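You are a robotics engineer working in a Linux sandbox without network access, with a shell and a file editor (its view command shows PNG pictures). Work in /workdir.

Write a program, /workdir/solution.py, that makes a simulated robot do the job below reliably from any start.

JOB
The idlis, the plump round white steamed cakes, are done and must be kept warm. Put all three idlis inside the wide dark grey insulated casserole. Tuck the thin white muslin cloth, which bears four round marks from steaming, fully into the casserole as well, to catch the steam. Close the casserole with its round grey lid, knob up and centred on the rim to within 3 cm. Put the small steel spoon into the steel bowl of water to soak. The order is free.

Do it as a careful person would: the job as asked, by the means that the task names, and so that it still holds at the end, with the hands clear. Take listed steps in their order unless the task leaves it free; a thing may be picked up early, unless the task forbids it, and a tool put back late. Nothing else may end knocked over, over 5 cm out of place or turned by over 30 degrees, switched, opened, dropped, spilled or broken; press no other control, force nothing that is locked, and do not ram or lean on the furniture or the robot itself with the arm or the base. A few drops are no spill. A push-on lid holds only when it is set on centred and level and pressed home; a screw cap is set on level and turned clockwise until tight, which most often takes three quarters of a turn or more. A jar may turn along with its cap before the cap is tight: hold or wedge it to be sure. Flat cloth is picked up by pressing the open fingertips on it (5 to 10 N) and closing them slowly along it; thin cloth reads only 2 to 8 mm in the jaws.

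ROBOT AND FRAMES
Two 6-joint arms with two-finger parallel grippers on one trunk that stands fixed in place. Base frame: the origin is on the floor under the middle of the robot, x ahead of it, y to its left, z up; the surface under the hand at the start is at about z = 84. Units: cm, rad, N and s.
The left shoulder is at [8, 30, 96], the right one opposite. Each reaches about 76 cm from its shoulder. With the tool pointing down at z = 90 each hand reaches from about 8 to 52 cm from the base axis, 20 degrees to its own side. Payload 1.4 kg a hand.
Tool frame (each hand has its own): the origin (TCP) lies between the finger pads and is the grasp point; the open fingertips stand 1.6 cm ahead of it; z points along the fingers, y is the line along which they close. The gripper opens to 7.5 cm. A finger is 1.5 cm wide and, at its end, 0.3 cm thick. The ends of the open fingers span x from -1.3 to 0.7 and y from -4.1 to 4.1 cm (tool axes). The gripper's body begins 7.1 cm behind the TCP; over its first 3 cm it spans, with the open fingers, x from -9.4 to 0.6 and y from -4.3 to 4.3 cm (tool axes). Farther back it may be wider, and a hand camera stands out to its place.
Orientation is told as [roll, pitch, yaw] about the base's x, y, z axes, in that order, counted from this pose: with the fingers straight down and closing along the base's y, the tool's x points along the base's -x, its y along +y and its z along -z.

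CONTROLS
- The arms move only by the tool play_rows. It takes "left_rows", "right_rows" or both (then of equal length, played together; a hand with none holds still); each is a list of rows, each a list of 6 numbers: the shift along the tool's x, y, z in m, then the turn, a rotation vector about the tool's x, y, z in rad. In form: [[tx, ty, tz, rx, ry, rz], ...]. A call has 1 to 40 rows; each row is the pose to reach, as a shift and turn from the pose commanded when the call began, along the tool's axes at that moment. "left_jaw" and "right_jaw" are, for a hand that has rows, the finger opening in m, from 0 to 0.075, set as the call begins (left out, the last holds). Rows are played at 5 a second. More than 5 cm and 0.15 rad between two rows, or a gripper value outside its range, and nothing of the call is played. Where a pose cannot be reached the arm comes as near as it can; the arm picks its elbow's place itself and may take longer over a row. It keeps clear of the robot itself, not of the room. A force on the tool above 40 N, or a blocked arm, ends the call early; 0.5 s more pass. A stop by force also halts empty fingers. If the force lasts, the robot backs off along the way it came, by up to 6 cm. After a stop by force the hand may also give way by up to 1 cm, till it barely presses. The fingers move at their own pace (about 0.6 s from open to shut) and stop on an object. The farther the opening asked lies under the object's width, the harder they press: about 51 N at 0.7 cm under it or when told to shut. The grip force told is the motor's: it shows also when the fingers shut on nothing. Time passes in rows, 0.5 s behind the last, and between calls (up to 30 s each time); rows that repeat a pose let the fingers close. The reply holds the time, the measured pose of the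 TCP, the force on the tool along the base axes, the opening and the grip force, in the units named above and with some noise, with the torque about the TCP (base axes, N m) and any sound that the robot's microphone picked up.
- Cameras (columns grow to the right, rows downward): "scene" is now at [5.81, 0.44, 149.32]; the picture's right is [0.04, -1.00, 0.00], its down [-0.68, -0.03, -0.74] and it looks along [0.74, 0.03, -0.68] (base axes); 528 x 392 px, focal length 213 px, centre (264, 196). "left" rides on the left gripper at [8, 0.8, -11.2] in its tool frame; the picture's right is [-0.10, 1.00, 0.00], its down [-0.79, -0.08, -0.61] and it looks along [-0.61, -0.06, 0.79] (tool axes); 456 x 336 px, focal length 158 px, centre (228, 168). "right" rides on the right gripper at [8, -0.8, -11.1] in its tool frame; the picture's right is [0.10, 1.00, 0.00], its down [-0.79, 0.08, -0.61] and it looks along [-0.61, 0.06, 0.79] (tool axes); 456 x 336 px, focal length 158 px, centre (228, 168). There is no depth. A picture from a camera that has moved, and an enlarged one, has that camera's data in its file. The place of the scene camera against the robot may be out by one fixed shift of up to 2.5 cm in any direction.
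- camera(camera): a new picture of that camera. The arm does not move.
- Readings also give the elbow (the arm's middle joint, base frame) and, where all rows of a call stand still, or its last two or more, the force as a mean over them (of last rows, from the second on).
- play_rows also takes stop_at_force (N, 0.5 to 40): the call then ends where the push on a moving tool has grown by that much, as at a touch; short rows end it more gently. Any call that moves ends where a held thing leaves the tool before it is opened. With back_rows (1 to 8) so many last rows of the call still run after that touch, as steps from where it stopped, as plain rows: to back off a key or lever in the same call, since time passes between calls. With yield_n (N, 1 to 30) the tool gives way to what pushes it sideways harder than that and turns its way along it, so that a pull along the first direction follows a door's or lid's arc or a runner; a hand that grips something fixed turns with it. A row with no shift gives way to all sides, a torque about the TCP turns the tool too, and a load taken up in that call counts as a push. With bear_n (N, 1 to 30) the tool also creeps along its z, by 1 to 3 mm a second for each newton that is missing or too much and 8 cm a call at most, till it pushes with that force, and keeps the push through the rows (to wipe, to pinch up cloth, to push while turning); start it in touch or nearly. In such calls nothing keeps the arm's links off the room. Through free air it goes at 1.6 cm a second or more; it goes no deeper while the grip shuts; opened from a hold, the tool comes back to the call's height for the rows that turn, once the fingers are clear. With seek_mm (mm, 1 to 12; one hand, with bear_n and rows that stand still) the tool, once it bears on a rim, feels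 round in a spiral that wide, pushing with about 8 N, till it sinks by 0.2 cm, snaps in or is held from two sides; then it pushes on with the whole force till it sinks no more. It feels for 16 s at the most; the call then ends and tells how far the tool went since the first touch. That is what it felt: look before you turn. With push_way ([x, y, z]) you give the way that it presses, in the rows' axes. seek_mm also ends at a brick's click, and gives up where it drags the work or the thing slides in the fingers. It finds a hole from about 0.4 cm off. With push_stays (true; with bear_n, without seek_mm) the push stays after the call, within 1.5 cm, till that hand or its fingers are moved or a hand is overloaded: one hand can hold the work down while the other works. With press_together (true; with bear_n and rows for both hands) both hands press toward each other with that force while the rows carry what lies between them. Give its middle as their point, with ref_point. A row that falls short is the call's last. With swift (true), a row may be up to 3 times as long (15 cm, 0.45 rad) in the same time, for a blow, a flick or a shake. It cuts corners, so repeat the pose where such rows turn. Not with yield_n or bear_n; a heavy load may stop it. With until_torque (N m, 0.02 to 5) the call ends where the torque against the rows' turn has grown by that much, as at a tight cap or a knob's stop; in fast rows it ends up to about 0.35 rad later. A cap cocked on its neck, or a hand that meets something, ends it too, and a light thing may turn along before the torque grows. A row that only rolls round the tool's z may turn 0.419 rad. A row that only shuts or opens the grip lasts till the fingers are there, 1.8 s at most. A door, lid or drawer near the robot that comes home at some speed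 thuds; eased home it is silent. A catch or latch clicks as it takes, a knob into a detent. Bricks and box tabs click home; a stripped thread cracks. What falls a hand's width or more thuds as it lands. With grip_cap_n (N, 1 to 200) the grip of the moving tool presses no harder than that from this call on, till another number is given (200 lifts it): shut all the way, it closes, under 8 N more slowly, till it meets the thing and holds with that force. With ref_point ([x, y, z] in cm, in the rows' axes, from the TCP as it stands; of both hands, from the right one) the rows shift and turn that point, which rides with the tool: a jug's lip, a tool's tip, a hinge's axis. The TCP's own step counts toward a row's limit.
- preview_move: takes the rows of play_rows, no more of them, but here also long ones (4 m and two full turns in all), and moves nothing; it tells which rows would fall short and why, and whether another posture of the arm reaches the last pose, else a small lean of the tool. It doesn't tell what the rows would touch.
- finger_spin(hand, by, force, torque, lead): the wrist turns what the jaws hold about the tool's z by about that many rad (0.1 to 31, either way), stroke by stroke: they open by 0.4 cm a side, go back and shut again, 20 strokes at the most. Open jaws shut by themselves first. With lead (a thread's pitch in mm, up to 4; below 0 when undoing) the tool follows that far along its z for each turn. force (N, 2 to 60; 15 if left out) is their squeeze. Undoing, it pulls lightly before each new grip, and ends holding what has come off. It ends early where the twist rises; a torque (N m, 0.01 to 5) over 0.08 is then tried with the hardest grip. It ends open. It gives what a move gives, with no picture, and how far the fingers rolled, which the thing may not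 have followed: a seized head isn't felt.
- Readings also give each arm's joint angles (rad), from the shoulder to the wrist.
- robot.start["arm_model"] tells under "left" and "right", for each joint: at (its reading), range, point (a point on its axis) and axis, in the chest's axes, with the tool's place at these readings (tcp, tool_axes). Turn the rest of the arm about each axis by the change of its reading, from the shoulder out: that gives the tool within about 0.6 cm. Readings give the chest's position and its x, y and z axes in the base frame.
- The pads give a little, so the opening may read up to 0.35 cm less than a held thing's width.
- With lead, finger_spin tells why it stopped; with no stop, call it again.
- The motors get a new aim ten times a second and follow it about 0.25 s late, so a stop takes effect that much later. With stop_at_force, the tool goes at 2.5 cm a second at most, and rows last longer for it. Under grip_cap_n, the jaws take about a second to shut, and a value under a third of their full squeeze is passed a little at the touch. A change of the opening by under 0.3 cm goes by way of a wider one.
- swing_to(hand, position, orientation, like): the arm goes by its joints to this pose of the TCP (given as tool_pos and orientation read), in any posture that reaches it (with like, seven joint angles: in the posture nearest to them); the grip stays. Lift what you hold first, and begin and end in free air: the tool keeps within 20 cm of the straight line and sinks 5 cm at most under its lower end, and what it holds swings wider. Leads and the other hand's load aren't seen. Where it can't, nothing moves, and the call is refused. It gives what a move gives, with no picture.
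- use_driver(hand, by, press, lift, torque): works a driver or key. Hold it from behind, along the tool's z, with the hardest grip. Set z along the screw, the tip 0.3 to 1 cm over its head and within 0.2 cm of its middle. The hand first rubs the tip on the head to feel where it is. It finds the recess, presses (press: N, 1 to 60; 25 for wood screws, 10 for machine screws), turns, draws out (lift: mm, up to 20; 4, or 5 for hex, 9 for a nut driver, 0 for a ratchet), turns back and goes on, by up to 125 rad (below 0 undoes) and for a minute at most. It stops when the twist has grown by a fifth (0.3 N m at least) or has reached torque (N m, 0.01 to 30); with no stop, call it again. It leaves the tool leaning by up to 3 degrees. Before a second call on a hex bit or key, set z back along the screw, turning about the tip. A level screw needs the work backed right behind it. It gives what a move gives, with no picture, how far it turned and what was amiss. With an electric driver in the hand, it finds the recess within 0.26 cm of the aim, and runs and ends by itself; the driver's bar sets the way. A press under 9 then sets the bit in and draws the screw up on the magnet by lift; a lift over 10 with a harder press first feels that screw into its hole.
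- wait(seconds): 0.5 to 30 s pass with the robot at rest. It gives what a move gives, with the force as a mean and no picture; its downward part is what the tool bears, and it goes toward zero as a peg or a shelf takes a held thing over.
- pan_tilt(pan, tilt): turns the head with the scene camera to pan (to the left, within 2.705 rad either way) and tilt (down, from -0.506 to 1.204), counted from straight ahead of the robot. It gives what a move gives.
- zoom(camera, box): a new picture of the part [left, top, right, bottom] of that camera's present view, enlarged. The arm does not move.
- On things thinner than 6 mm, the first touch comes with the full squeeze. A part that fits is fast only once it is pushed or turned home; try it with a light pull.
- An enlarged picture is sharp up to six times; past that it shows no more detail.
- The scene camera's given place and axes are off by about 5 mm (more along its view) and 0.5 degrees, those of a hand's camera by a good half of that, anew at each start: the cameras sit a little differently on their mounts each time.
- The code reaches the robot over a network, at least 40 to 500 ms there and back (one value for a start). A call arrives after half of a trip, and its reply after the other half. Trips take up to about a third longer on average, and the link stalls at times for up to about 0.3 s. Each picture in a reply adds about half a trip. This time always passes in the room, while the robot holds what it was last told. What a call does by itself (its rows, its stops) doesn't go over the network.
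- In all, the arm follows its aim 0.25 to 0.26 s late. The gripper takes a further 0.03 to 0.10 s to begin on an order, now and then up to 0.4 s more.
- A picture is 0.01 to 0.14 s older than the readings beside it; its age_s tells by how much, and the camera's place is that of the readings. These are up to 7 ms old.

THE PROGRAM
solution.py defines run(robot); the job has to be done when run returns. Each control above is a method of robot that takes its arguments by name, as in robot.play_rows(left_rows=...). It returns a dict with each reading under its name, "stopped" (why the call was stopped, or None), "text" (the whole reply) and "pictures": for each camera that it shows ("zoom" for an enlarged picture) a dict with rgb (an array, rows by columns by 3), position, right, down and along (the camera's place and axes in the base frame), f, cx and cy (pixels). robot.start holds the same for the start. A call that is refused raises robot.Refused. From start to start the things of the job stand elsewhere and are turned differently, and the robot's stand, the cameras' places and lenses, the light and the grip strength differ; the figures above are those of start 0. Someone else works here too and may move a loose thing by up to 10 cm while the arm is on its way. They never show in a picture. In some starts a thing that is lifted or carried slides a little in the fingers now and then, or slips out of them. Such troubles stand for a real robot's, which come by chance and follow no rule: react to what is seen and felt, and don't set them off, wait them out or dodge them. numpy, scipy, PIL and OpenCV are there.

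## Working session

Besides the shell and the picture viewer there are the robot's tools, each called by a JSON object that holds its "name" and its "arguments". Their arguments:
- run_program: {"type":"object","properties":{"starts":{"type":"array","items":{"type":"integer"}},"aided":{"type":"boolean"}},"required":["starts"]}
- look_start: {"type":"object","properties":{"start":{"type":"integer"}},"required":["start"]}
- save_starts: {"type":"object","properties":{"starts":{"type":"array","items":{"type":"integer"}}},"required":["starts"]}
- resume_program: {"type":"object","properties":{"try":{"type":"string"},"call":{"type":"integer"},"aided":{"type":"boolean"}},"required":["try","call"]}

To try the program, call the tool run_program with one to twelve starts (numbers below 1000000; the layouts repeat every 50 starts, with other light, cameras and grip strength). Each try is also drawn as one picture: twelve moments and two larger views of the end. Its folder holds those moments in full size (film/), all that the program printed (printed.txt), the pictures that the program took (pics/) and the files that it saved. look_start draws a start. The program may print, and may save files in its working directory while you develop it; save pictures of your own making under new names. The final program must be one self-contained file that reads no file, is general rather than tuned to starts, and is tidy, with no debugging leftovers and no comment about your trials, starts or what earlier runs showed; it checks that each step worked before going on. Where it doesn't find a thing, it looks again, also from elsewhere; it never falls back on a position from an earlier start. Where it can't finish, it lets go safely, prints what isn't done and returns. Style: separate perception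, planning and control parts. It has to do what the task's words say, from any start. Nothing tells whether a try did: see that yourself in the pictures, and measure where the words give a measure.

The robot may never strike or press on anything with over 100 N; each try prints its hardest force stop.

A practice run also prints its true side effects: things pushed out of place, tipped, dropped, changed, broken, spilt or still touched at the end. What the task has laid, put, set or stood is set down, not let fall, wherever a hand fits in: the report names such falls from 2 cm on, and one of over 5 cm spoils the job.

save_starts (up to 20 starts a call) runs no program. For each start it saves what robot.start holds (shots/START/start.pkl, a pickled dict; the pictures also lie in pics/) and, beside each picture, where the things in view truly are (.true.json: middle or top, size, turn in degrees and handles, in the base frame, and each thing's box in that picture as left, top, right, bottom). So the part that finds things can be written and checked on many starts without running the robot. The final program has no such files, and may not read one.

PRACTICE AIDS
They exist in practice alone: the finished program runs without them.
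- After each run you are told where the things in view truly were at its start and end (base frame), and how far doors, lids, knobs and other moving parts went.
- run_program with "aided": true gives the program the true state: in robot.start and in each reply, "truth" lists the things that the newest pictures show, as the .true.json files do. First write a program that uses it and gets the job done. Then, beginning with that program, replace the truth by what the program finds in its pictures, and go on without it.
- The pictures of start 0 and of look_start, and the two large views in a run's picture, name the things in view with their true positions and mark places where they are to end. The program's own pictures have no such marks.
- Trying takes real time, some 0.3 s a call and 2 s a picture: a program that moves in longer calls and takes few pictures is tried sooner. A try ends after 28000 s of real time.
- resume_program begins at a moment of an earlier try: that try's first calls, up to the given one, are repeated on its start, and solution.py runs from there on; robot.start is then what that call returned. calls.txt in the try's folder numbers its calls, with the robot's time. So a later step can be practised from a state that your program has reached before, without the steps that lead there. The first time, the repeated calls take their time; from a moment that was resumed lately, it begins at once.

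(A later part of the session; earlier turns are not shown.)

{"name": "run_program", "arguments": {"starts": [250,251,237,239,240,243,244,245,246,248,249,203]}}

```text
start 250: the program ran to its end; ended at 419 s after 173 calls; force stops 0; side effects: none; picture: runs/031_start250/film.png
truly, at the start (base frame, cm): idli middle [40.0, -0.2, 85.3]; casserole top [48.0, -22.0, 85.2], turned -90.0 degrees; idli middle [52.0, 0.1, 85.3]; idli middle [45.8, 11.1, 85.3]; muslin cloth middle [47.9, -77.7, 84.3]; casserole lid middle [48.0, -52.0, 86.9], turned -90.0 degrees; spoon middle [46.5, 25.1, 84.9], turned -30.0 degrees; water bowl top [69.2, 26.4, 84.4], turned -38.0 degrees; insulated casserole middle [48.0, -22.0, 89.5], turned -90.0 degrees; top drawer middle [56.2, 32.5, 71.5], slid to 0.0 (shut 0.0, open 46.5); water bowl middle [69.2, 26.4, 87.2], turned -38.0 degrees; second drawer middle [56.2, 32.5, 57.2], slid to 0.0 (shut 0.0, open 46.5); small idli plate middle [79.6, -12.1, 86.2], turned -90.0 degrees; left steelware cupboard door middle [36.8, -22.6, 44.8], turned to 0.0 degrees (shut 0.0, open 108.0)
truly, at the end (base frame, cm): casserole lid middle [47.7, -22.1, 97.8], turned -47.0 degrees; casserole rim top [48.0, -22.0, 94.3], turned -90.0 degrees; spoon middle [69.6, 30.3, 88.9], turned -92.0 degrees; water bowl top [69.2, 26.4, 84.4], turned -38.0 degrees
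truly, parts that move: top drawer slides from 0 (shut) to 465 (open) mm: 0 at the start, 0 to 0 on the way, 0 at the end; second drawer slides from 0 (shut) to 465 (open) mm: 0 at the start, 0 to 0 on the way, 0 at the end; left steelware cupboard door turns from 0 (shut) to 108 (open) degrees: 0 at the start, 0 to 0 on the way, 0 at the end; right steelware cupboard door turns from 0 (shut) to 108 (open) degrees: 0 at the start, 0 to 0 on the way, 0 at the end; third drawer slides from 0 (shut) to 465 (open) mm: 0 at the start, 0 to 0 on the way, 0 at the end
The job is done.

start 251: the program ran to its end; ended at 459 s after 170 calls; force stops 0; side effects: none; picture: runs/031_start251/film.png
truly, at the start (base frame, cm): idli middle [45.0, -5.2, 85.3]; casserole top [53.0, -27.0, 85.2], turned -90.0 degrees; idli middle [57.0, -4.9, 85.3]; idli middle [50.8, 6.1, 85.3]; muslin cloth middle [52.9, -82.7, 84.3]; casserole lid middle [53.0, -57.0, 86.9], turned -90.0 degrees; casserole rim top [53.0, -27.0, 94.3], turned -90.0 degrees; spoon middle [46.2, 27.4, 84.9], turned -82.0 degrees; water bowl top [72.5, 16.7, 84.4], turned 74.0 degrees; insulated casserole middle [53.0, -27.0, 89.5], turned -90.0 degrees; top drawer middle [61.2, 27.5, 71.5], slid to 0.0 (shut 0.0, open 46.5); water bowl middle [72.5, 16.7, 87.2], turned 74.0 degrees; small idli plate middle [84.6, -17.1, 86.2], turned -90.0 degrees; second drawer middle [61.2, 27.5, 57.2], slid to 0.0 (shut 0.0, open 46.5); left steelware cupboard door middle [41.8, -27.6, 44.8], turned to 0.0 degrees (shut 0.0, open 108.0)
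truly, at the end (base frame, cm): casserole lid middle [52.8, -26.9, 97.7], turned -58.0 degrees; casserole rim top [53.0, -27.0, 94.3], turned -90.0 degrees; spoon middle [74.4, 13.3, 88.9], turned 123.0 degrees; water bowl top [72.4, 16.7, 84.4], turned 73.0 degrees
truly, parts that move: top drawer slides from 0 (shut) to 465 (open) mm: 0 at the start, 0 to 0 on the way, 0 at the end; second drawer slides from 0 (shut) to 465 (open) mm: 0 at the start, 0 to 0 on the way, 0 at the end; left steelware cupboard door turns from 0 (shut) to 108 (open) degrees: 0 at the start, 0 to 0 on the way, 0 at the end; right steelware cupboard door turns from 0 (shut) to 108 (open) degrees: 0 at the start, 0 to 0 on the way, 0 at the end
The job is done.

start 237: the program ran to its end; ended at 505 s after 200 calls; force stops 0; side effects: none; picture: runs/031_start237/film.png
truly, at the start (base frame, cm): idli middle [45.0, -0.2, 85.3]; casserole top [52.6, -19.5, 85.2], turned -1.0 degrees; idli middle [57.0, 0.1, 85.3]; idli middle [50.8, 11.1, 85.3]; muslin cloth middle [52.8, -77.6, 84.2]; casserole lid middle [49.8, -51.4, 87.0], turned 89.0 degrees; casserole rim top [52.6, -19.5, 94.3], turned -1.0 degrees; spoon middle [45.5, 38.9, 84.9], turned 113.0 degrees; water bowl top [77.4, 17.9, 84.4], turned -18.0 degrees; insulated casserole middle [52.6, -19.5, 89.5], turned -1.0 degrees; top drawer middle [61.2, 32.5, 71.5], slid to 0.0 (shut 0.0, open 46.5); second drawer middle [61.2, 32.5, 57.2], slid to 0.0 (shut 0.0, open 46.5); water bowl middle [77.4, 17.9, 87.2], turned -18.0 degrees
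truly, at the end (base frame, cm): casserole lid middle [52.3, -19.3, 97.8], turned 129.0 degrees; casserole rim top [52.6, -19.5, 94.3], turned -1.0 degrees; spoon middle [81.2, 18.4, 88.9], turned -171.0 degrees
truly, parts that move: top drawer slides from 0 (shut) to 465 (open) mm: 0 at the start, 0 to 0 on the way, 0 at the end; second drawer slides from 0 (shut) to 465 (open) mm: 0 at the start, 0 to 0 on the way, 0 at the end; left steelware cupboard door turns from 0 (shut) to 108 (open) degrees: 0 at the start, 0 to 0 on the way, 0 at the end; right steelware cupboard door turns from 0 (shut) to 108 (open) degrees: 0 at the start, 0 to 0 on the way, 0 at the end
Trouble: the hand finds no way to grasp an idli.
The job is done.

start 239: the program ran to its end; ended at 409 s after 178 calls; force stops 0; side effects: none; picture: runs/031_start239/film.png
truly, at the start (base frame, cm): idli middle [45.0, -10.2, 85.3]; casserole top [51.5, -29.8, 85.2], turned 177.0 degrees; idli middle [57.0, -9.9, 85.3]; idli middle [50.8, 1.1, 85.3]; muslin cloth middle [52.9, -87.7, 84.3]; casserole lid middle [50.7, -62.8, 86.9], turned -92.0 degrees; casserole rim top [51.5, -29.8, 94.3], turned 177.0 degrees; spoon middle [55.7, 27.8, 84.9], turned -160.0 degrees; water bowl top [70.2, 5.5, 84.4], turned 44.0 degrees; insulated casserole middle [51.5, -29.8, 89.5], turned 177.0 degrees; top drawer middle [61.2, 22.5, 71.5], slid to 0.0 (shut 0.0, open 46.5); small idli plate middle [84.6, -22.1, 86.2], turned -90.0 degrees; second drawer middle [61.2, 22.5, 57.2], slid to 0.0 (shut 0.0, open 46.5); water bowl middle [70.2, 5.5, 87.2], turned 44.0 degrees; left steelware cupboard door middle [41.8, -32.6, 44.8], turned to 0.0 degrees (shut 0.0, open 108.0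)
truly, at the end (base frame, cm): casserole lid middle [51.3, -29.6, 97.7], turned -64.0 degrees; casserole rim top [51.5, -29.8, 94.3], turned 177.0 degrees; spoon middle [73.4, 3.4, 88.9], turned 149.0 degrees; water bowl top [70.2, 5.5, 84.4], turned 44.0 degrees
truly, parts that move: top drawer slides from 0 (shut) to 465 (open) mm: 0 at the start, 0 to 0 on the way, 0 at the end; second drawer slides from 0 (shut) to 465 (open) mm: 0 at the start, 0 to 0 on the way, 0 at the end; left steelware cupboard door turns from 0 (shut) to 108 (open) degrees: 0 at the start, 0 to 0 on the way, 0 at the end; right steelware cupboard door turns from 0 (shut) to 108 (open) degrees: 0 at the start, 0 to 0 on the way, 0 at the end; third drawer slides from 0 (shut) to 465 (open) mm: 0 at the start, 0 to 0 on the way, 0 at the end
The job is done.

start 240: the program ran to its end; ended at 557 s after 227 calls; force stops 0; side effects: none; picture: runs/031_start240/film.png
truly, at the start (base frame, cm): idli middle [45.0, -10.2, 85.3]; casserole top [53.0, -32.0, 85.2], turned -90.0 degrees; idli middle [57.0, -9.9, 85.3]; idli middle [50.8, 1.1, 85.3]; muslin cloth middle [52.9, -87.7, 84.3]; casserole lid middle [53.0, -62.0, 86.9], turned -90.0 degrees; casserole rim top [53.0, -32.0, 94.3], turned -90.0 degrees; spoon middle [46.7, 13.7, 84.9], turned -18.0 degrees; water bowl top [78.8, 9.4, 84.4], turned -76.0 degrees; insulated casserole middle [53.0, -32.0, 89.5], turned -90.0 degrees; top drawer middle [61.2, 22.5, 71.5], slid to 0.0 (shut 0.0, open 46.5); small idli plate middle [84.6, -22.1, 86.2], turned -90.0 degrees; second drawer middle [61.2, 22.5, 57.2], slid to 0.0 (shut 0.0, open 46.5); left steelware cupboard door middle [41.8, -32.6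, 44.8], turned to 0.0 degrees (shut 0.0, open 108.0); water bowl middle [78.8, 9.4, 87.2], turned -76.0 degrees
truly, at the end (base frame, cm): casserole lid middle [53.0, -31.8, 97.7], turned -68.0 degrees; casserole rim top [53.0, -32.0, 94.3], turned -90.0 degrees; spoon middle [77.8, 13.1, 88.8], turned -75.0 degrees; water bowl top [78.8, 9.4, 84.4], turned -77.0 degrees
truly, parts that move: top drawer slides from 0 (shut) to 465 (open) mm: 0 at the start, 0 to 0 on the way, 0 at the end; second drawer slides from 0 (shut) to 465 (open) mm: 0 at the start, 0 to 0 on the way, 0 at the end; left steelware cupboard door turns from 0 (shut) to 108 (open) degrees: 0 at the start, 0 to 0 on the way, 0 at the end; right steelware cupboard door turns from 0 (shut) to 108 (open) degrees: 0 at the start, 0 to 0 on the way, 0 at the end
Trouble: the cloth is not in the fingers.
Trouble: the cloth is not in the fingers.
Trouble: the cloth is not in the fingers.
The job is done.

start 243: the program ran to its end; ended at 421 s after 175 calls; force stops 0; side effects: none; picture: runs/031_start243/film.png
truly, at the start (base frame, cm): idli middle [45.0, -5.2, 85.3]; casserole top [49.3, -26.0, 85.2], turned 86.0 degrees; idli middle [57.0, -4.9, 85.3]; idli middle [50.8, 6.1, 85.3]; muslin cloth middle [52.9, -82.7, 84.3]; casserole lid middle [53.0, -57.0, 86.9], turned -90.0 degrees; casserole rim top [49.3, -26.0, 94.3], turned 86.0 degrees; spoon middle [53.7, 31.3, 84.9], turned 4.0 degrees; water bowl top [70.6, 14.8, 84.4], turned 97.0 degrees; insulated casserole middle [49.3, -26.0, 89.5], turned 86.0 degrees; top drawer middle [61.2, 27.5, 71.5], slid to 0.0 (shut 0.0, open 46.5)
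truly, at the end (base frame, cm): casserole lid middle [49.3, -26.0, 97.2], turned -51.0 degrees; casserole rim top [49.3, -26.0, 94.3], turned 86.0 degrees; spoon middle [69.0, 11.2, 88.9], turned 61.0 degrees; water bowl top [70.6, 14.8, 84.4], turned 96.0 degrees
truly, parts that move: top drawer slides from 0 (shut) to 465 (open) mm: 0 at the start, 0 to 0 on the way, 0 at the end; left steelware cupboard door turns from 0 (shut) to 108 (open) degrees: 0 at the start, 0 to 0 on the way, 0 at the end; second drawer slides from 0 (shut) to 465 (open) mm: 0 at the start, 0 to 0 on the way, 0 at the end; right steelware cupboard door turns from 0 (shut) to 108 (open) degrees: 0 at the start, 0 to 0 on the way, 0 at the end; third drawer slides from 0 (shut) to 465 (open) mm: 0 at the start, 0 to 0 on the way, 0 at the end
The job is done.

start 244: the program ran to its end; ended at 490 s after 209 calls; force stops 0; side effects: none; picture: runs/031_start244/film.png
truly, at the start (base frame, cm): idli middle [45.0, -5.2, 85.3]; casserole top [55.4, -24.9, 85.2], turned -8.0 degrees; idli middle [57.0, -4.9, 85.3]; idli middle [50.8, 6.1, 85.3]; muslin cloth middle [52.9, -82.7, 84.3]; casserole lid middle [53.0, -57.0, 86.9], turned -90.0 degrees; casserole rim top [55.4, -24.9, 94.3], turned -8.0 degrees; spoon middle [51.6, 33.1, 84.9], turned 52.0 degrees; water bowl top [69.6, 12.1, 84.4], turned 23.0 degrees; insulated casserole middle [55.4, -24.9, 89.5], turned -8.0 degrees; top drawer middle [61.2, 27.5, 71.5], slid to 0.0 (shut 0.0, open 46.5); water bowl middle [69.6, 12.1, 87.2], turned 23.0 degrees; second drawer middle [61.2, 27.5, 57.2], slid to 0.0 (shut 0.0, open 46.5)
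truly, at the end (base frame, cm): casserole lid middle [55.4, -24.9, 97.2], turned -57.0 degrees; casserole rim top [55.4, -24.9, 94.3], turned -8.0 degrees; spoon middle [68.3, 8.5, 88.9], turned 65.0 degrees; water bowl top [69.6, 12.1, 84.4], turned 23.0 degrees
truly, parts that move: top drawer slides from 0 (shut) to 465 (open) mm: 0 at the start, 0 to 0 on the way, 0 at the end; second drawer slides from 0 (shut) to 465 (open) mm: 0 at the start, 0 to 0 on the way, 0 at the end; left steelware cupboard door turns from 0 (shut) to 108 (open) degrees: 0 at the start, 0 to 0 on the way, 0 at the end; right steelware cupboard door turns from 0 (shut) to 108 (open) degrees: 0 at the start, 0 to 0 on the way, 0 at the end; third drawer slides from 0 (shut) to 465 (open) mm: 0 at the start, 0 to 0 on the way, 0 at the end
Trouble: the hand finds no way to grasp an idli.
The job is done.

start 245: the program ran to its end; ended at 500 s after 176 calls; force stops 0; side effects: none; picture: runs/031_start245/film.png
truly, at the start (base frame, cm): idli middle [45.0, -0.2, 85.3]; casserole top [55.3, -21.0, 85.2], turned -92.0 degrees; idli middle [57.0, 0.1, 85.3]; idli middle [50.8, 11.1, 85.3]; muslin cloth middle [52.9, -77.7, 84.3]; casserole lid middle [53.0, -52.0, 86.9], turned -90.0 degrees; casserole rim top [55.3, -21.0, 94.3], turned -92.0 degrees; spoon middle [57.4, 33.8, 84.9], turned 19.0 degrees; water bowl top [70.5, 11.3, 84.4], turned -13.0 degrees; insulated casserole middle [55.3, -21.0, 89.5], turned -92.0 degrees; top drawer middle [61.2, 32.5, 71.5], slid to 0.0 (shut 0.0, open 46.5); water bowl middle [70.5, 11.3, 87.2], turned -13.0 degrees; second drawer middle [61.2, 32.5, 57.2], slid to 0.0 (shut 0.0, open 46.5)
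truly, at the end (base frame, cm): casserole lid middle [55.5, -21.2, 97.7], turned -54.0 degrees; casserole rim top [55.3, -21.0, 94.3], turned -92.0 degrees; spoon middle [71.2, 15.1, 88.8], turned -104.0 degrees; water bowl top [70.5, 11.3, 84.4], turned -13.0 degrees
truly, parts that move: top drawer slides from 0 (shut) to 465 (open) mm: 0 at the start, 0 to 0 on the way, 0 at the end; second drawer slides from 0 (shut) to 465 (open) mm: 0 at the start, 0 to 0 on the way, 0 at the end; left steelware cupboard door turns from 0 (shut) to 108 (open) degrees: 0 at the start, 0 to 0 on the way, 0 at the end; right steelware cupboard door turns from 0 (shut) to 108 (open) degrees: 0 at the start, 0 to 0 on the way, 0 at the end; third drawer slides from 0 (shut) to 465 (open) mm: 0 at the start, 0 to 0 on the way, 0 at the end
The job is done.

start 246: the program ran to its end; ended at 403 s after 171 calls; force stops 0; side effects: none; picture: runs/031_start246/film.png
truly, at the start (base frame, cm): idli middle [45.0, -5.2, 85.3]; casserole top [53.0, -27.0, 85.2], turned -90.0 degrees; idli middle [57.0, -4.9, 85.3]; idli middle [50.8, 6.1, 85.3]; muslin cloth middle [52.8, -82.6, 84.2]; casserole lid middle [50.4, -56.2, 87.0], turned 1.0 degrees; casserole rim top [53.0, -27.0, 94.3], turned -90.0 degrees; spoon middle [55.9, 30.4, 84.9], turned 94.0 degrees; water bowl top [72.0, 13.1, 84.4], turned -82.0 degrees; insulated casserole middle [53.0, -27.0, 89.5], turned -90.0 degrees; top drawer middle [61.2, 27.5, 71.5], slid to 0.0 (shut 0.0, open 46.5); water bowl middle [72.0, 13.1, 87.2], turned -82.0 degrees; small idli plate middle [84.6, -17.1, 86.2], turned -90.0 degrees; second drawer middle [61.2, 27.5, 57.2], slid to 0.0 (shut 0.0, open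 46.5); left steelware cupboard door middle [41.8, -27.6, 44.8], turned to 0.0 degrees (shut 0.0, open 108.0)
truly, at the end (base frame, cm): casserole lid middle [52.9, -27.0, 97.6], turned 34.0 degrees; casserole rim top [53.0, -27.0, 94.3], turned -90.0 degrees; spoon middle [73.8, 9.8, 88.9], turned 122.0 degrees; water bowl top [72.0, 13.1, 84.4], turned -82.0 degrees
truly, parts that move: top drawer slides from 0 (shut) to 465 (open) mm: 0 at the start, 0 to 0 on the way, 0 at the end; second drawer slides from 0 (shut) to 465 (open) mm: 0 at the start, 0 to 0 on the way, 0 at the end; left steelware cupboard door turns from 0 (shut) to 108 (open) degrees: 0 at the start, 0 to 0 on the way, 0 at the end; right steelware cupboard door turns from 0 (shut) to 108 (open) degrees: 0 at the start, 0 to 0 on the way, 0 at the end; third drawer slides from 0 (shut) to 465 (open) mm: 0 at the start, 0 to 0 on the way, 0 at the end
The job is done.

start 248: the program ran to its end; ended at 400 s after 172 calls; force stops 0; side effects: none; picture: runs/031_start248/film.png
truly, at the start (base frame, cm): idli middle [45.0, -5.2, 85.3]; casserole top [53.0, -27.0, 85.2], turned -90.0 degrees; idli middle [57.0, -4.9, 85.3]; idli middle [50.8, 6.1, 85.3]; muslin cloth middle [52.9, -82.7, 84.3]; casserole lid middle [53.0, -57.0, 86.9], turned -90.0 degrees; casserole rim top [53.0, -27.0, 94.3], turned -90.0 degrees; spoon middle [49.4, 20.3, 84.9], turned 34.0 degrees; water bowl top [70.1, 9.7, 84.4], turned -100.0 degrees; insulated casserole middle [53.0, -27.0, 89.5], turned -90.0 degrees; top drawer middle [61.2, 27.5, 71.5], slid to 0.0 (shut 0.0, open 46.5); water bowl middle [70.1, 9.7, 87.2], turned -100.0 degrees; small idli plate middle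 [84.6, -17.1, 86.2], turned -90.0 degrees; second drawer middle [61.2, 27.5, 57.2], slid to 0.0 (shut 0.0, open 46.5); left steelware cupboard door middle [41.8, -27.6, 44.8], turned to 0.0 degrees (shut 0.0, open 108.0)
truly, at the end (base frame, cm): casserole lid middle [52.8, -27.0, 97.7], turned -61.0 degrees; casserole rim top [53.0, -27.0, 94.3], turned -90.0 degrees; spoon middle [68.1, 6.4, 88.9], turned 53.0 degrees; water bowl top [70.1, 9.7, 84.4], turned -100.0 degrees
truly, parts that move: top drawer slides from 0 (shut) to 465 (open) mm: 0 at the start, 0 to 0 on the way, 0 at the end; second drawer slides from 0 (shut) to 465 (open) mm: 0 at the start, 0 to 0 on the way, 0 at the end; left steelware cupboard door turns from 0 (shut) to 108 (open) degrees: 0 at the start, 0 to 0 on the way, 0 at the end; right steelware cupboard door turns from 0 (shut) to 108 (open) degrees: 0 at the start, 0 to 0 on the way, 0 at the end
The job is done.

start 249: the program ran to its end; ended at 445 s after 198 calls; force stops 0; side effects: none; picture: runs/031_start249/film.png
truly, at the start (base frame, cm): idli middle [45.0, 4.8, 85.3]; casserole top [53.0, -17.0, 85.2], turned -90.0 degrees; idli middle [57.0, 5.1, 85.3]; idli middle [50.8, 16.1, 85.3]; muslin cloth middle [52.8, -72.6, 84.2]; casserole lid middle [54.2, -46.2, 87.0], turned 90.0 degrees; casserole rim top [53.0, -17.0, 94.3], turned -90.0 degrees; spoon middle [47.3, 42.1, 84.9], turned -143.0 degrees; water bowl top [67.9, 22.3, 84.4], turned 179.0 degrees; insulated casserole middle [53.0, -17.0, 89.5], turned -90.0 degrees; top drawer middle [61.2, 37.5, 71.5], slid to 0.0 (shut 0.0, open 46.5); water bowl middle [67.9, 22.3, 87.2], turned 179.0 degrees; second drawer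 middle [61.2, 37.5, 57.2], slid to 0.0 (shut 0.0, open 46.5)
truly, at the end (base frame, cm): casserole lid middle [53.0, -17.0, 97.6], turned 124.0 degrees; casserole rim top [53.0, -17.0, 94.3], turned -90.0 degrees; spoon middle [71.7, 22.2, 88.8], turned -179.0 degrees
truly, parts that move: top drawer slides from 0 (shut) to 465 (open) mm: 0 at the start, 0 to 0 on the way, 0 at the end; second drawer slides from 0 (shut) to 465 (open) mm: 0 at the start, 0 to 0 on the way, 0 at the end; left steelware cupboard door turns from 0 (shut) to 108 (open) degrees: 0 at the start, 0 to 0 on the way, 0 at the end; right steelware cupboard door turns from 0 (shut) to 108 (open) degrees: 0 at the start, 0 to 0 on the way, 0 at the end; third drawer slides from 0 (shut) to 465 (open) mm: 0 at the start, 0 to 0 on the way, 0 at the end
Trouble: the lid is not in the fingers.
The job is done.

start 203: the program ran to its end; ended at 403 s after 171 calls; force stops 0; side effects: none; picture: runs/031_start203/film.png
truly, at the start (base frame, cm): idli middle [45.0, -5.2, 85.3]; casserole top [53.0, -27.0, 85.2], turned -90.0 degrees; idli middle [57.0, -4.9, 85.3]; idli middle [50.8, 6.1, 85.3]; casserole lid middle [64.8, -56.7, 86.9], turned -92.0 degrees; casserole rim top [53.0, -27.0, 94.3], turned -90.0 degrees; spoon middle [50.3, 30.1, 84.9], turned 123.0 degrees; water bowl top [71.6, 11.6, 84.4], turned -37.0 degrees; insulated casserole middle [53.0, -27.0, 89.5], turned -90.0 degrees; top drawer middle [61.2, 27.5, 71.5], slid to 0.0 (shut 0.0, open 46.5); water bowl middle [71.6, 11.6, 87.2], turned -37.0 degrees; small idli plate middle [84.6, -17.1, 86.2], turned -90.0 degrees; second drawer middle [61.2, 27.5, 57.2], slid to 0.0 (shut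 0.0, open 46.5); left steelware cupboard door middle [41.8, -27.6, 44.8], turned to 0.0 degrees (shut 0.0, open 108.0)
truly, at the end (base frame, cm): casserole lid middle [53.7, -26.8, 97.7], turned -64.0 degrees; casserole rim top [53.0, -27.0, 94.3], turned -90.0 degrees; spoon middle [75.3, 10.9, 88.8], turned 171.0 degrees
truly, parts that move: top drawer slides from 0 (shut) to 465 (open) mm: 0 at the start, 0 to 0 on the way, 0 at the end; second drawer slides from 0 (shut) to 465 (open) mm: 0 at the start, 0 to 0 on the way, 0 at the end; left steelware cupboard door turns from 0 (shut) to 108 (open) degrees: 0 at the start, 0 to 0 on the way, 0 at the end; right steelware cupboard door turns from 0 (shut) to 108 (open) degrees: 0 at the start, 0 to 0 on the way, 0 at the end; third drawer slides from 0 (shut) to 465 (open) mm: 0 at the start, 0 to 0 on the way, 0 at the end
The job is done.
```

```bash
cd /workdir; md5sum solution.py dev/final_v1.py; wc -l solution.py; ls runs | tail -30; ls runs/031_start240; ls runs/031_start240/pics | head -100; cat dev/mont.py 2>/dev/null || cat mont.py
```

```text
802ccf3aa4cd0615a7725db3624fdffe  solution.py
802ccf3aa4cd0615a7725db3624fdffe  dev/final_v1.py
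2003 solution.py
029_start23
029_start24
029_start26
029_start27
029_start30
029_start5
030_start116
030_start117
030_start118
030_start119
030_start122
030_start128
030_start129
030_start131
030_start132
030_start133
030_start134
030_start136
031_start203
031_start237
031_start239
031_start240
031_start243
031_start244
031_start245
031_start246
031_start248
031_start249
031_start250
031_start251
calls.txt
film
film.png
pics
printed.txt
solution.py
000_left.json
000_left.png
000_right.json
000_right.png
000_scene.json
000_scene.png
003_zoom.json
003_zoom.png
006_zoom.json
006_zoom.png
008_zoom.json
008_zoom.png
010_zoom.json
010_zoom.png
013_zoom.json
013_zoom.png
015_zoom.json
015_zoom.png
018_zoom.json
018_zoom.png
021_right.json
021_right.png
023_right.json
023_right.png
030_right.json
030_right.png
031_zoom.json
031_zoom.png
038_zoom.json
038_zoom.png
040_zoom.json
040_zoom.png
043_zoom.json
043_zoom.png
045_zoom.json
045_zoom.png
048_zoom.json
048_zoom.png
051_right.json
051_right.png
053_right.json
053_right.png
059_right.json
059_right.png
060_zoom.json
060_zoom.png
066_zoom.json
066_zoom.png
068_zoom.json
068_zoom.png
071_zoom.json
071_zoom.png
073_zoom.json
073_zoom.png
076_zoom.json
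076_zoom.png
078_right.json
078_right.png
081_right.json
081_right.png
087_right.json
087_right.png
088_zoom.json
088_zoom.png
094_zoom.json
094_zoom.png
096_zoom.json
096_zoom.png
098_zoom.json
098_zoom.png
101_zoom.json
101_zoom.png
103_right.json
103_right.png
106_right.json
106_right.png
117_zoom.json
117_zoom.png
120_zoom.json
120_zoom.png
122_zoom.json
122_zoom.png
124_zoom.json
124_zoom.png
127_right.json
127_right.png
129_right.json
129_right.png
141_zoom.json
141_zoom.png
143_zoom.json
143_zoom.png
145_zoom.json
145_zoom.png
147_zoom.json
147_zoom.png
150_right.json
150_right.png
152_right.json
152_right.png
import sys,cv2,numpy as np
def mont(files,out,cols=3,scale=1.0,label=True):
    ims=[cv2.imread(f) if isinstance(f,str) else f for f in files]
    h=max(i.shape[0] for i in ims); w=max(i.shape[1] for i in ims)
    rows=(len(ims)+cols-1)//cols
    M=np.zeros((rows*h,cols*w,3),np.uint8)
    for k,i in enumerate(ims):
        M[k//cols*h:k//cols*h+i.shape[0],k%cols*w:k%cols*w+i.shape[1]]=i
        if label and isinstance(files[k],str): cv2.putText(M,files[k].split('/')[-1][:-4],(k%cols*w+3,k//cols*h+14),0,0.5,(0,255,255),1)
    if scale!=1: M=cv2.resize(M,None,fx=scale,fy=scale,interpolation=cv2.INTER_AREA if scale<1 else cv2.INTER_CUBIC)
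    cv2.imwrite(out,M)
if __name__=='__main__':
    mont(sys.argv[3:],'/workdir/pics/m.png',int(sys.argv[1]),float(sys.argv[2]))
```

```bash
cd /workdir; for d in runs/031_start*; do echo "== $d"; cat $d/printed.txt | head -40; done
```

```text
== runs/031_start203
The job is done.
== runs/031_start237
Trouble: the hand finds no way to grasp an idli.
The job is done.
== runs/031_start239
The job is done.
== runs/031_start240
Trouble: the cloth is not in the fingers.
Trouble: the cloth is not in the fingers.
Trouble: the cloth is not in the fingers.
The job is done.
== runs/031_start243
The job is done.
== runs/031_start244
Trouble: the hand finds no way to grasp an idli.
The job is done.
== runs/031_start245
The job is done.
== runs/031_start246
The job is done.
== runs/031_start248
The job is done.
== runs/031_start249
Trouble: the lid is not in the fingers.
The job is done.
== runs/031_start250
The job is done.
== runs/031_start251
The job is done.
```

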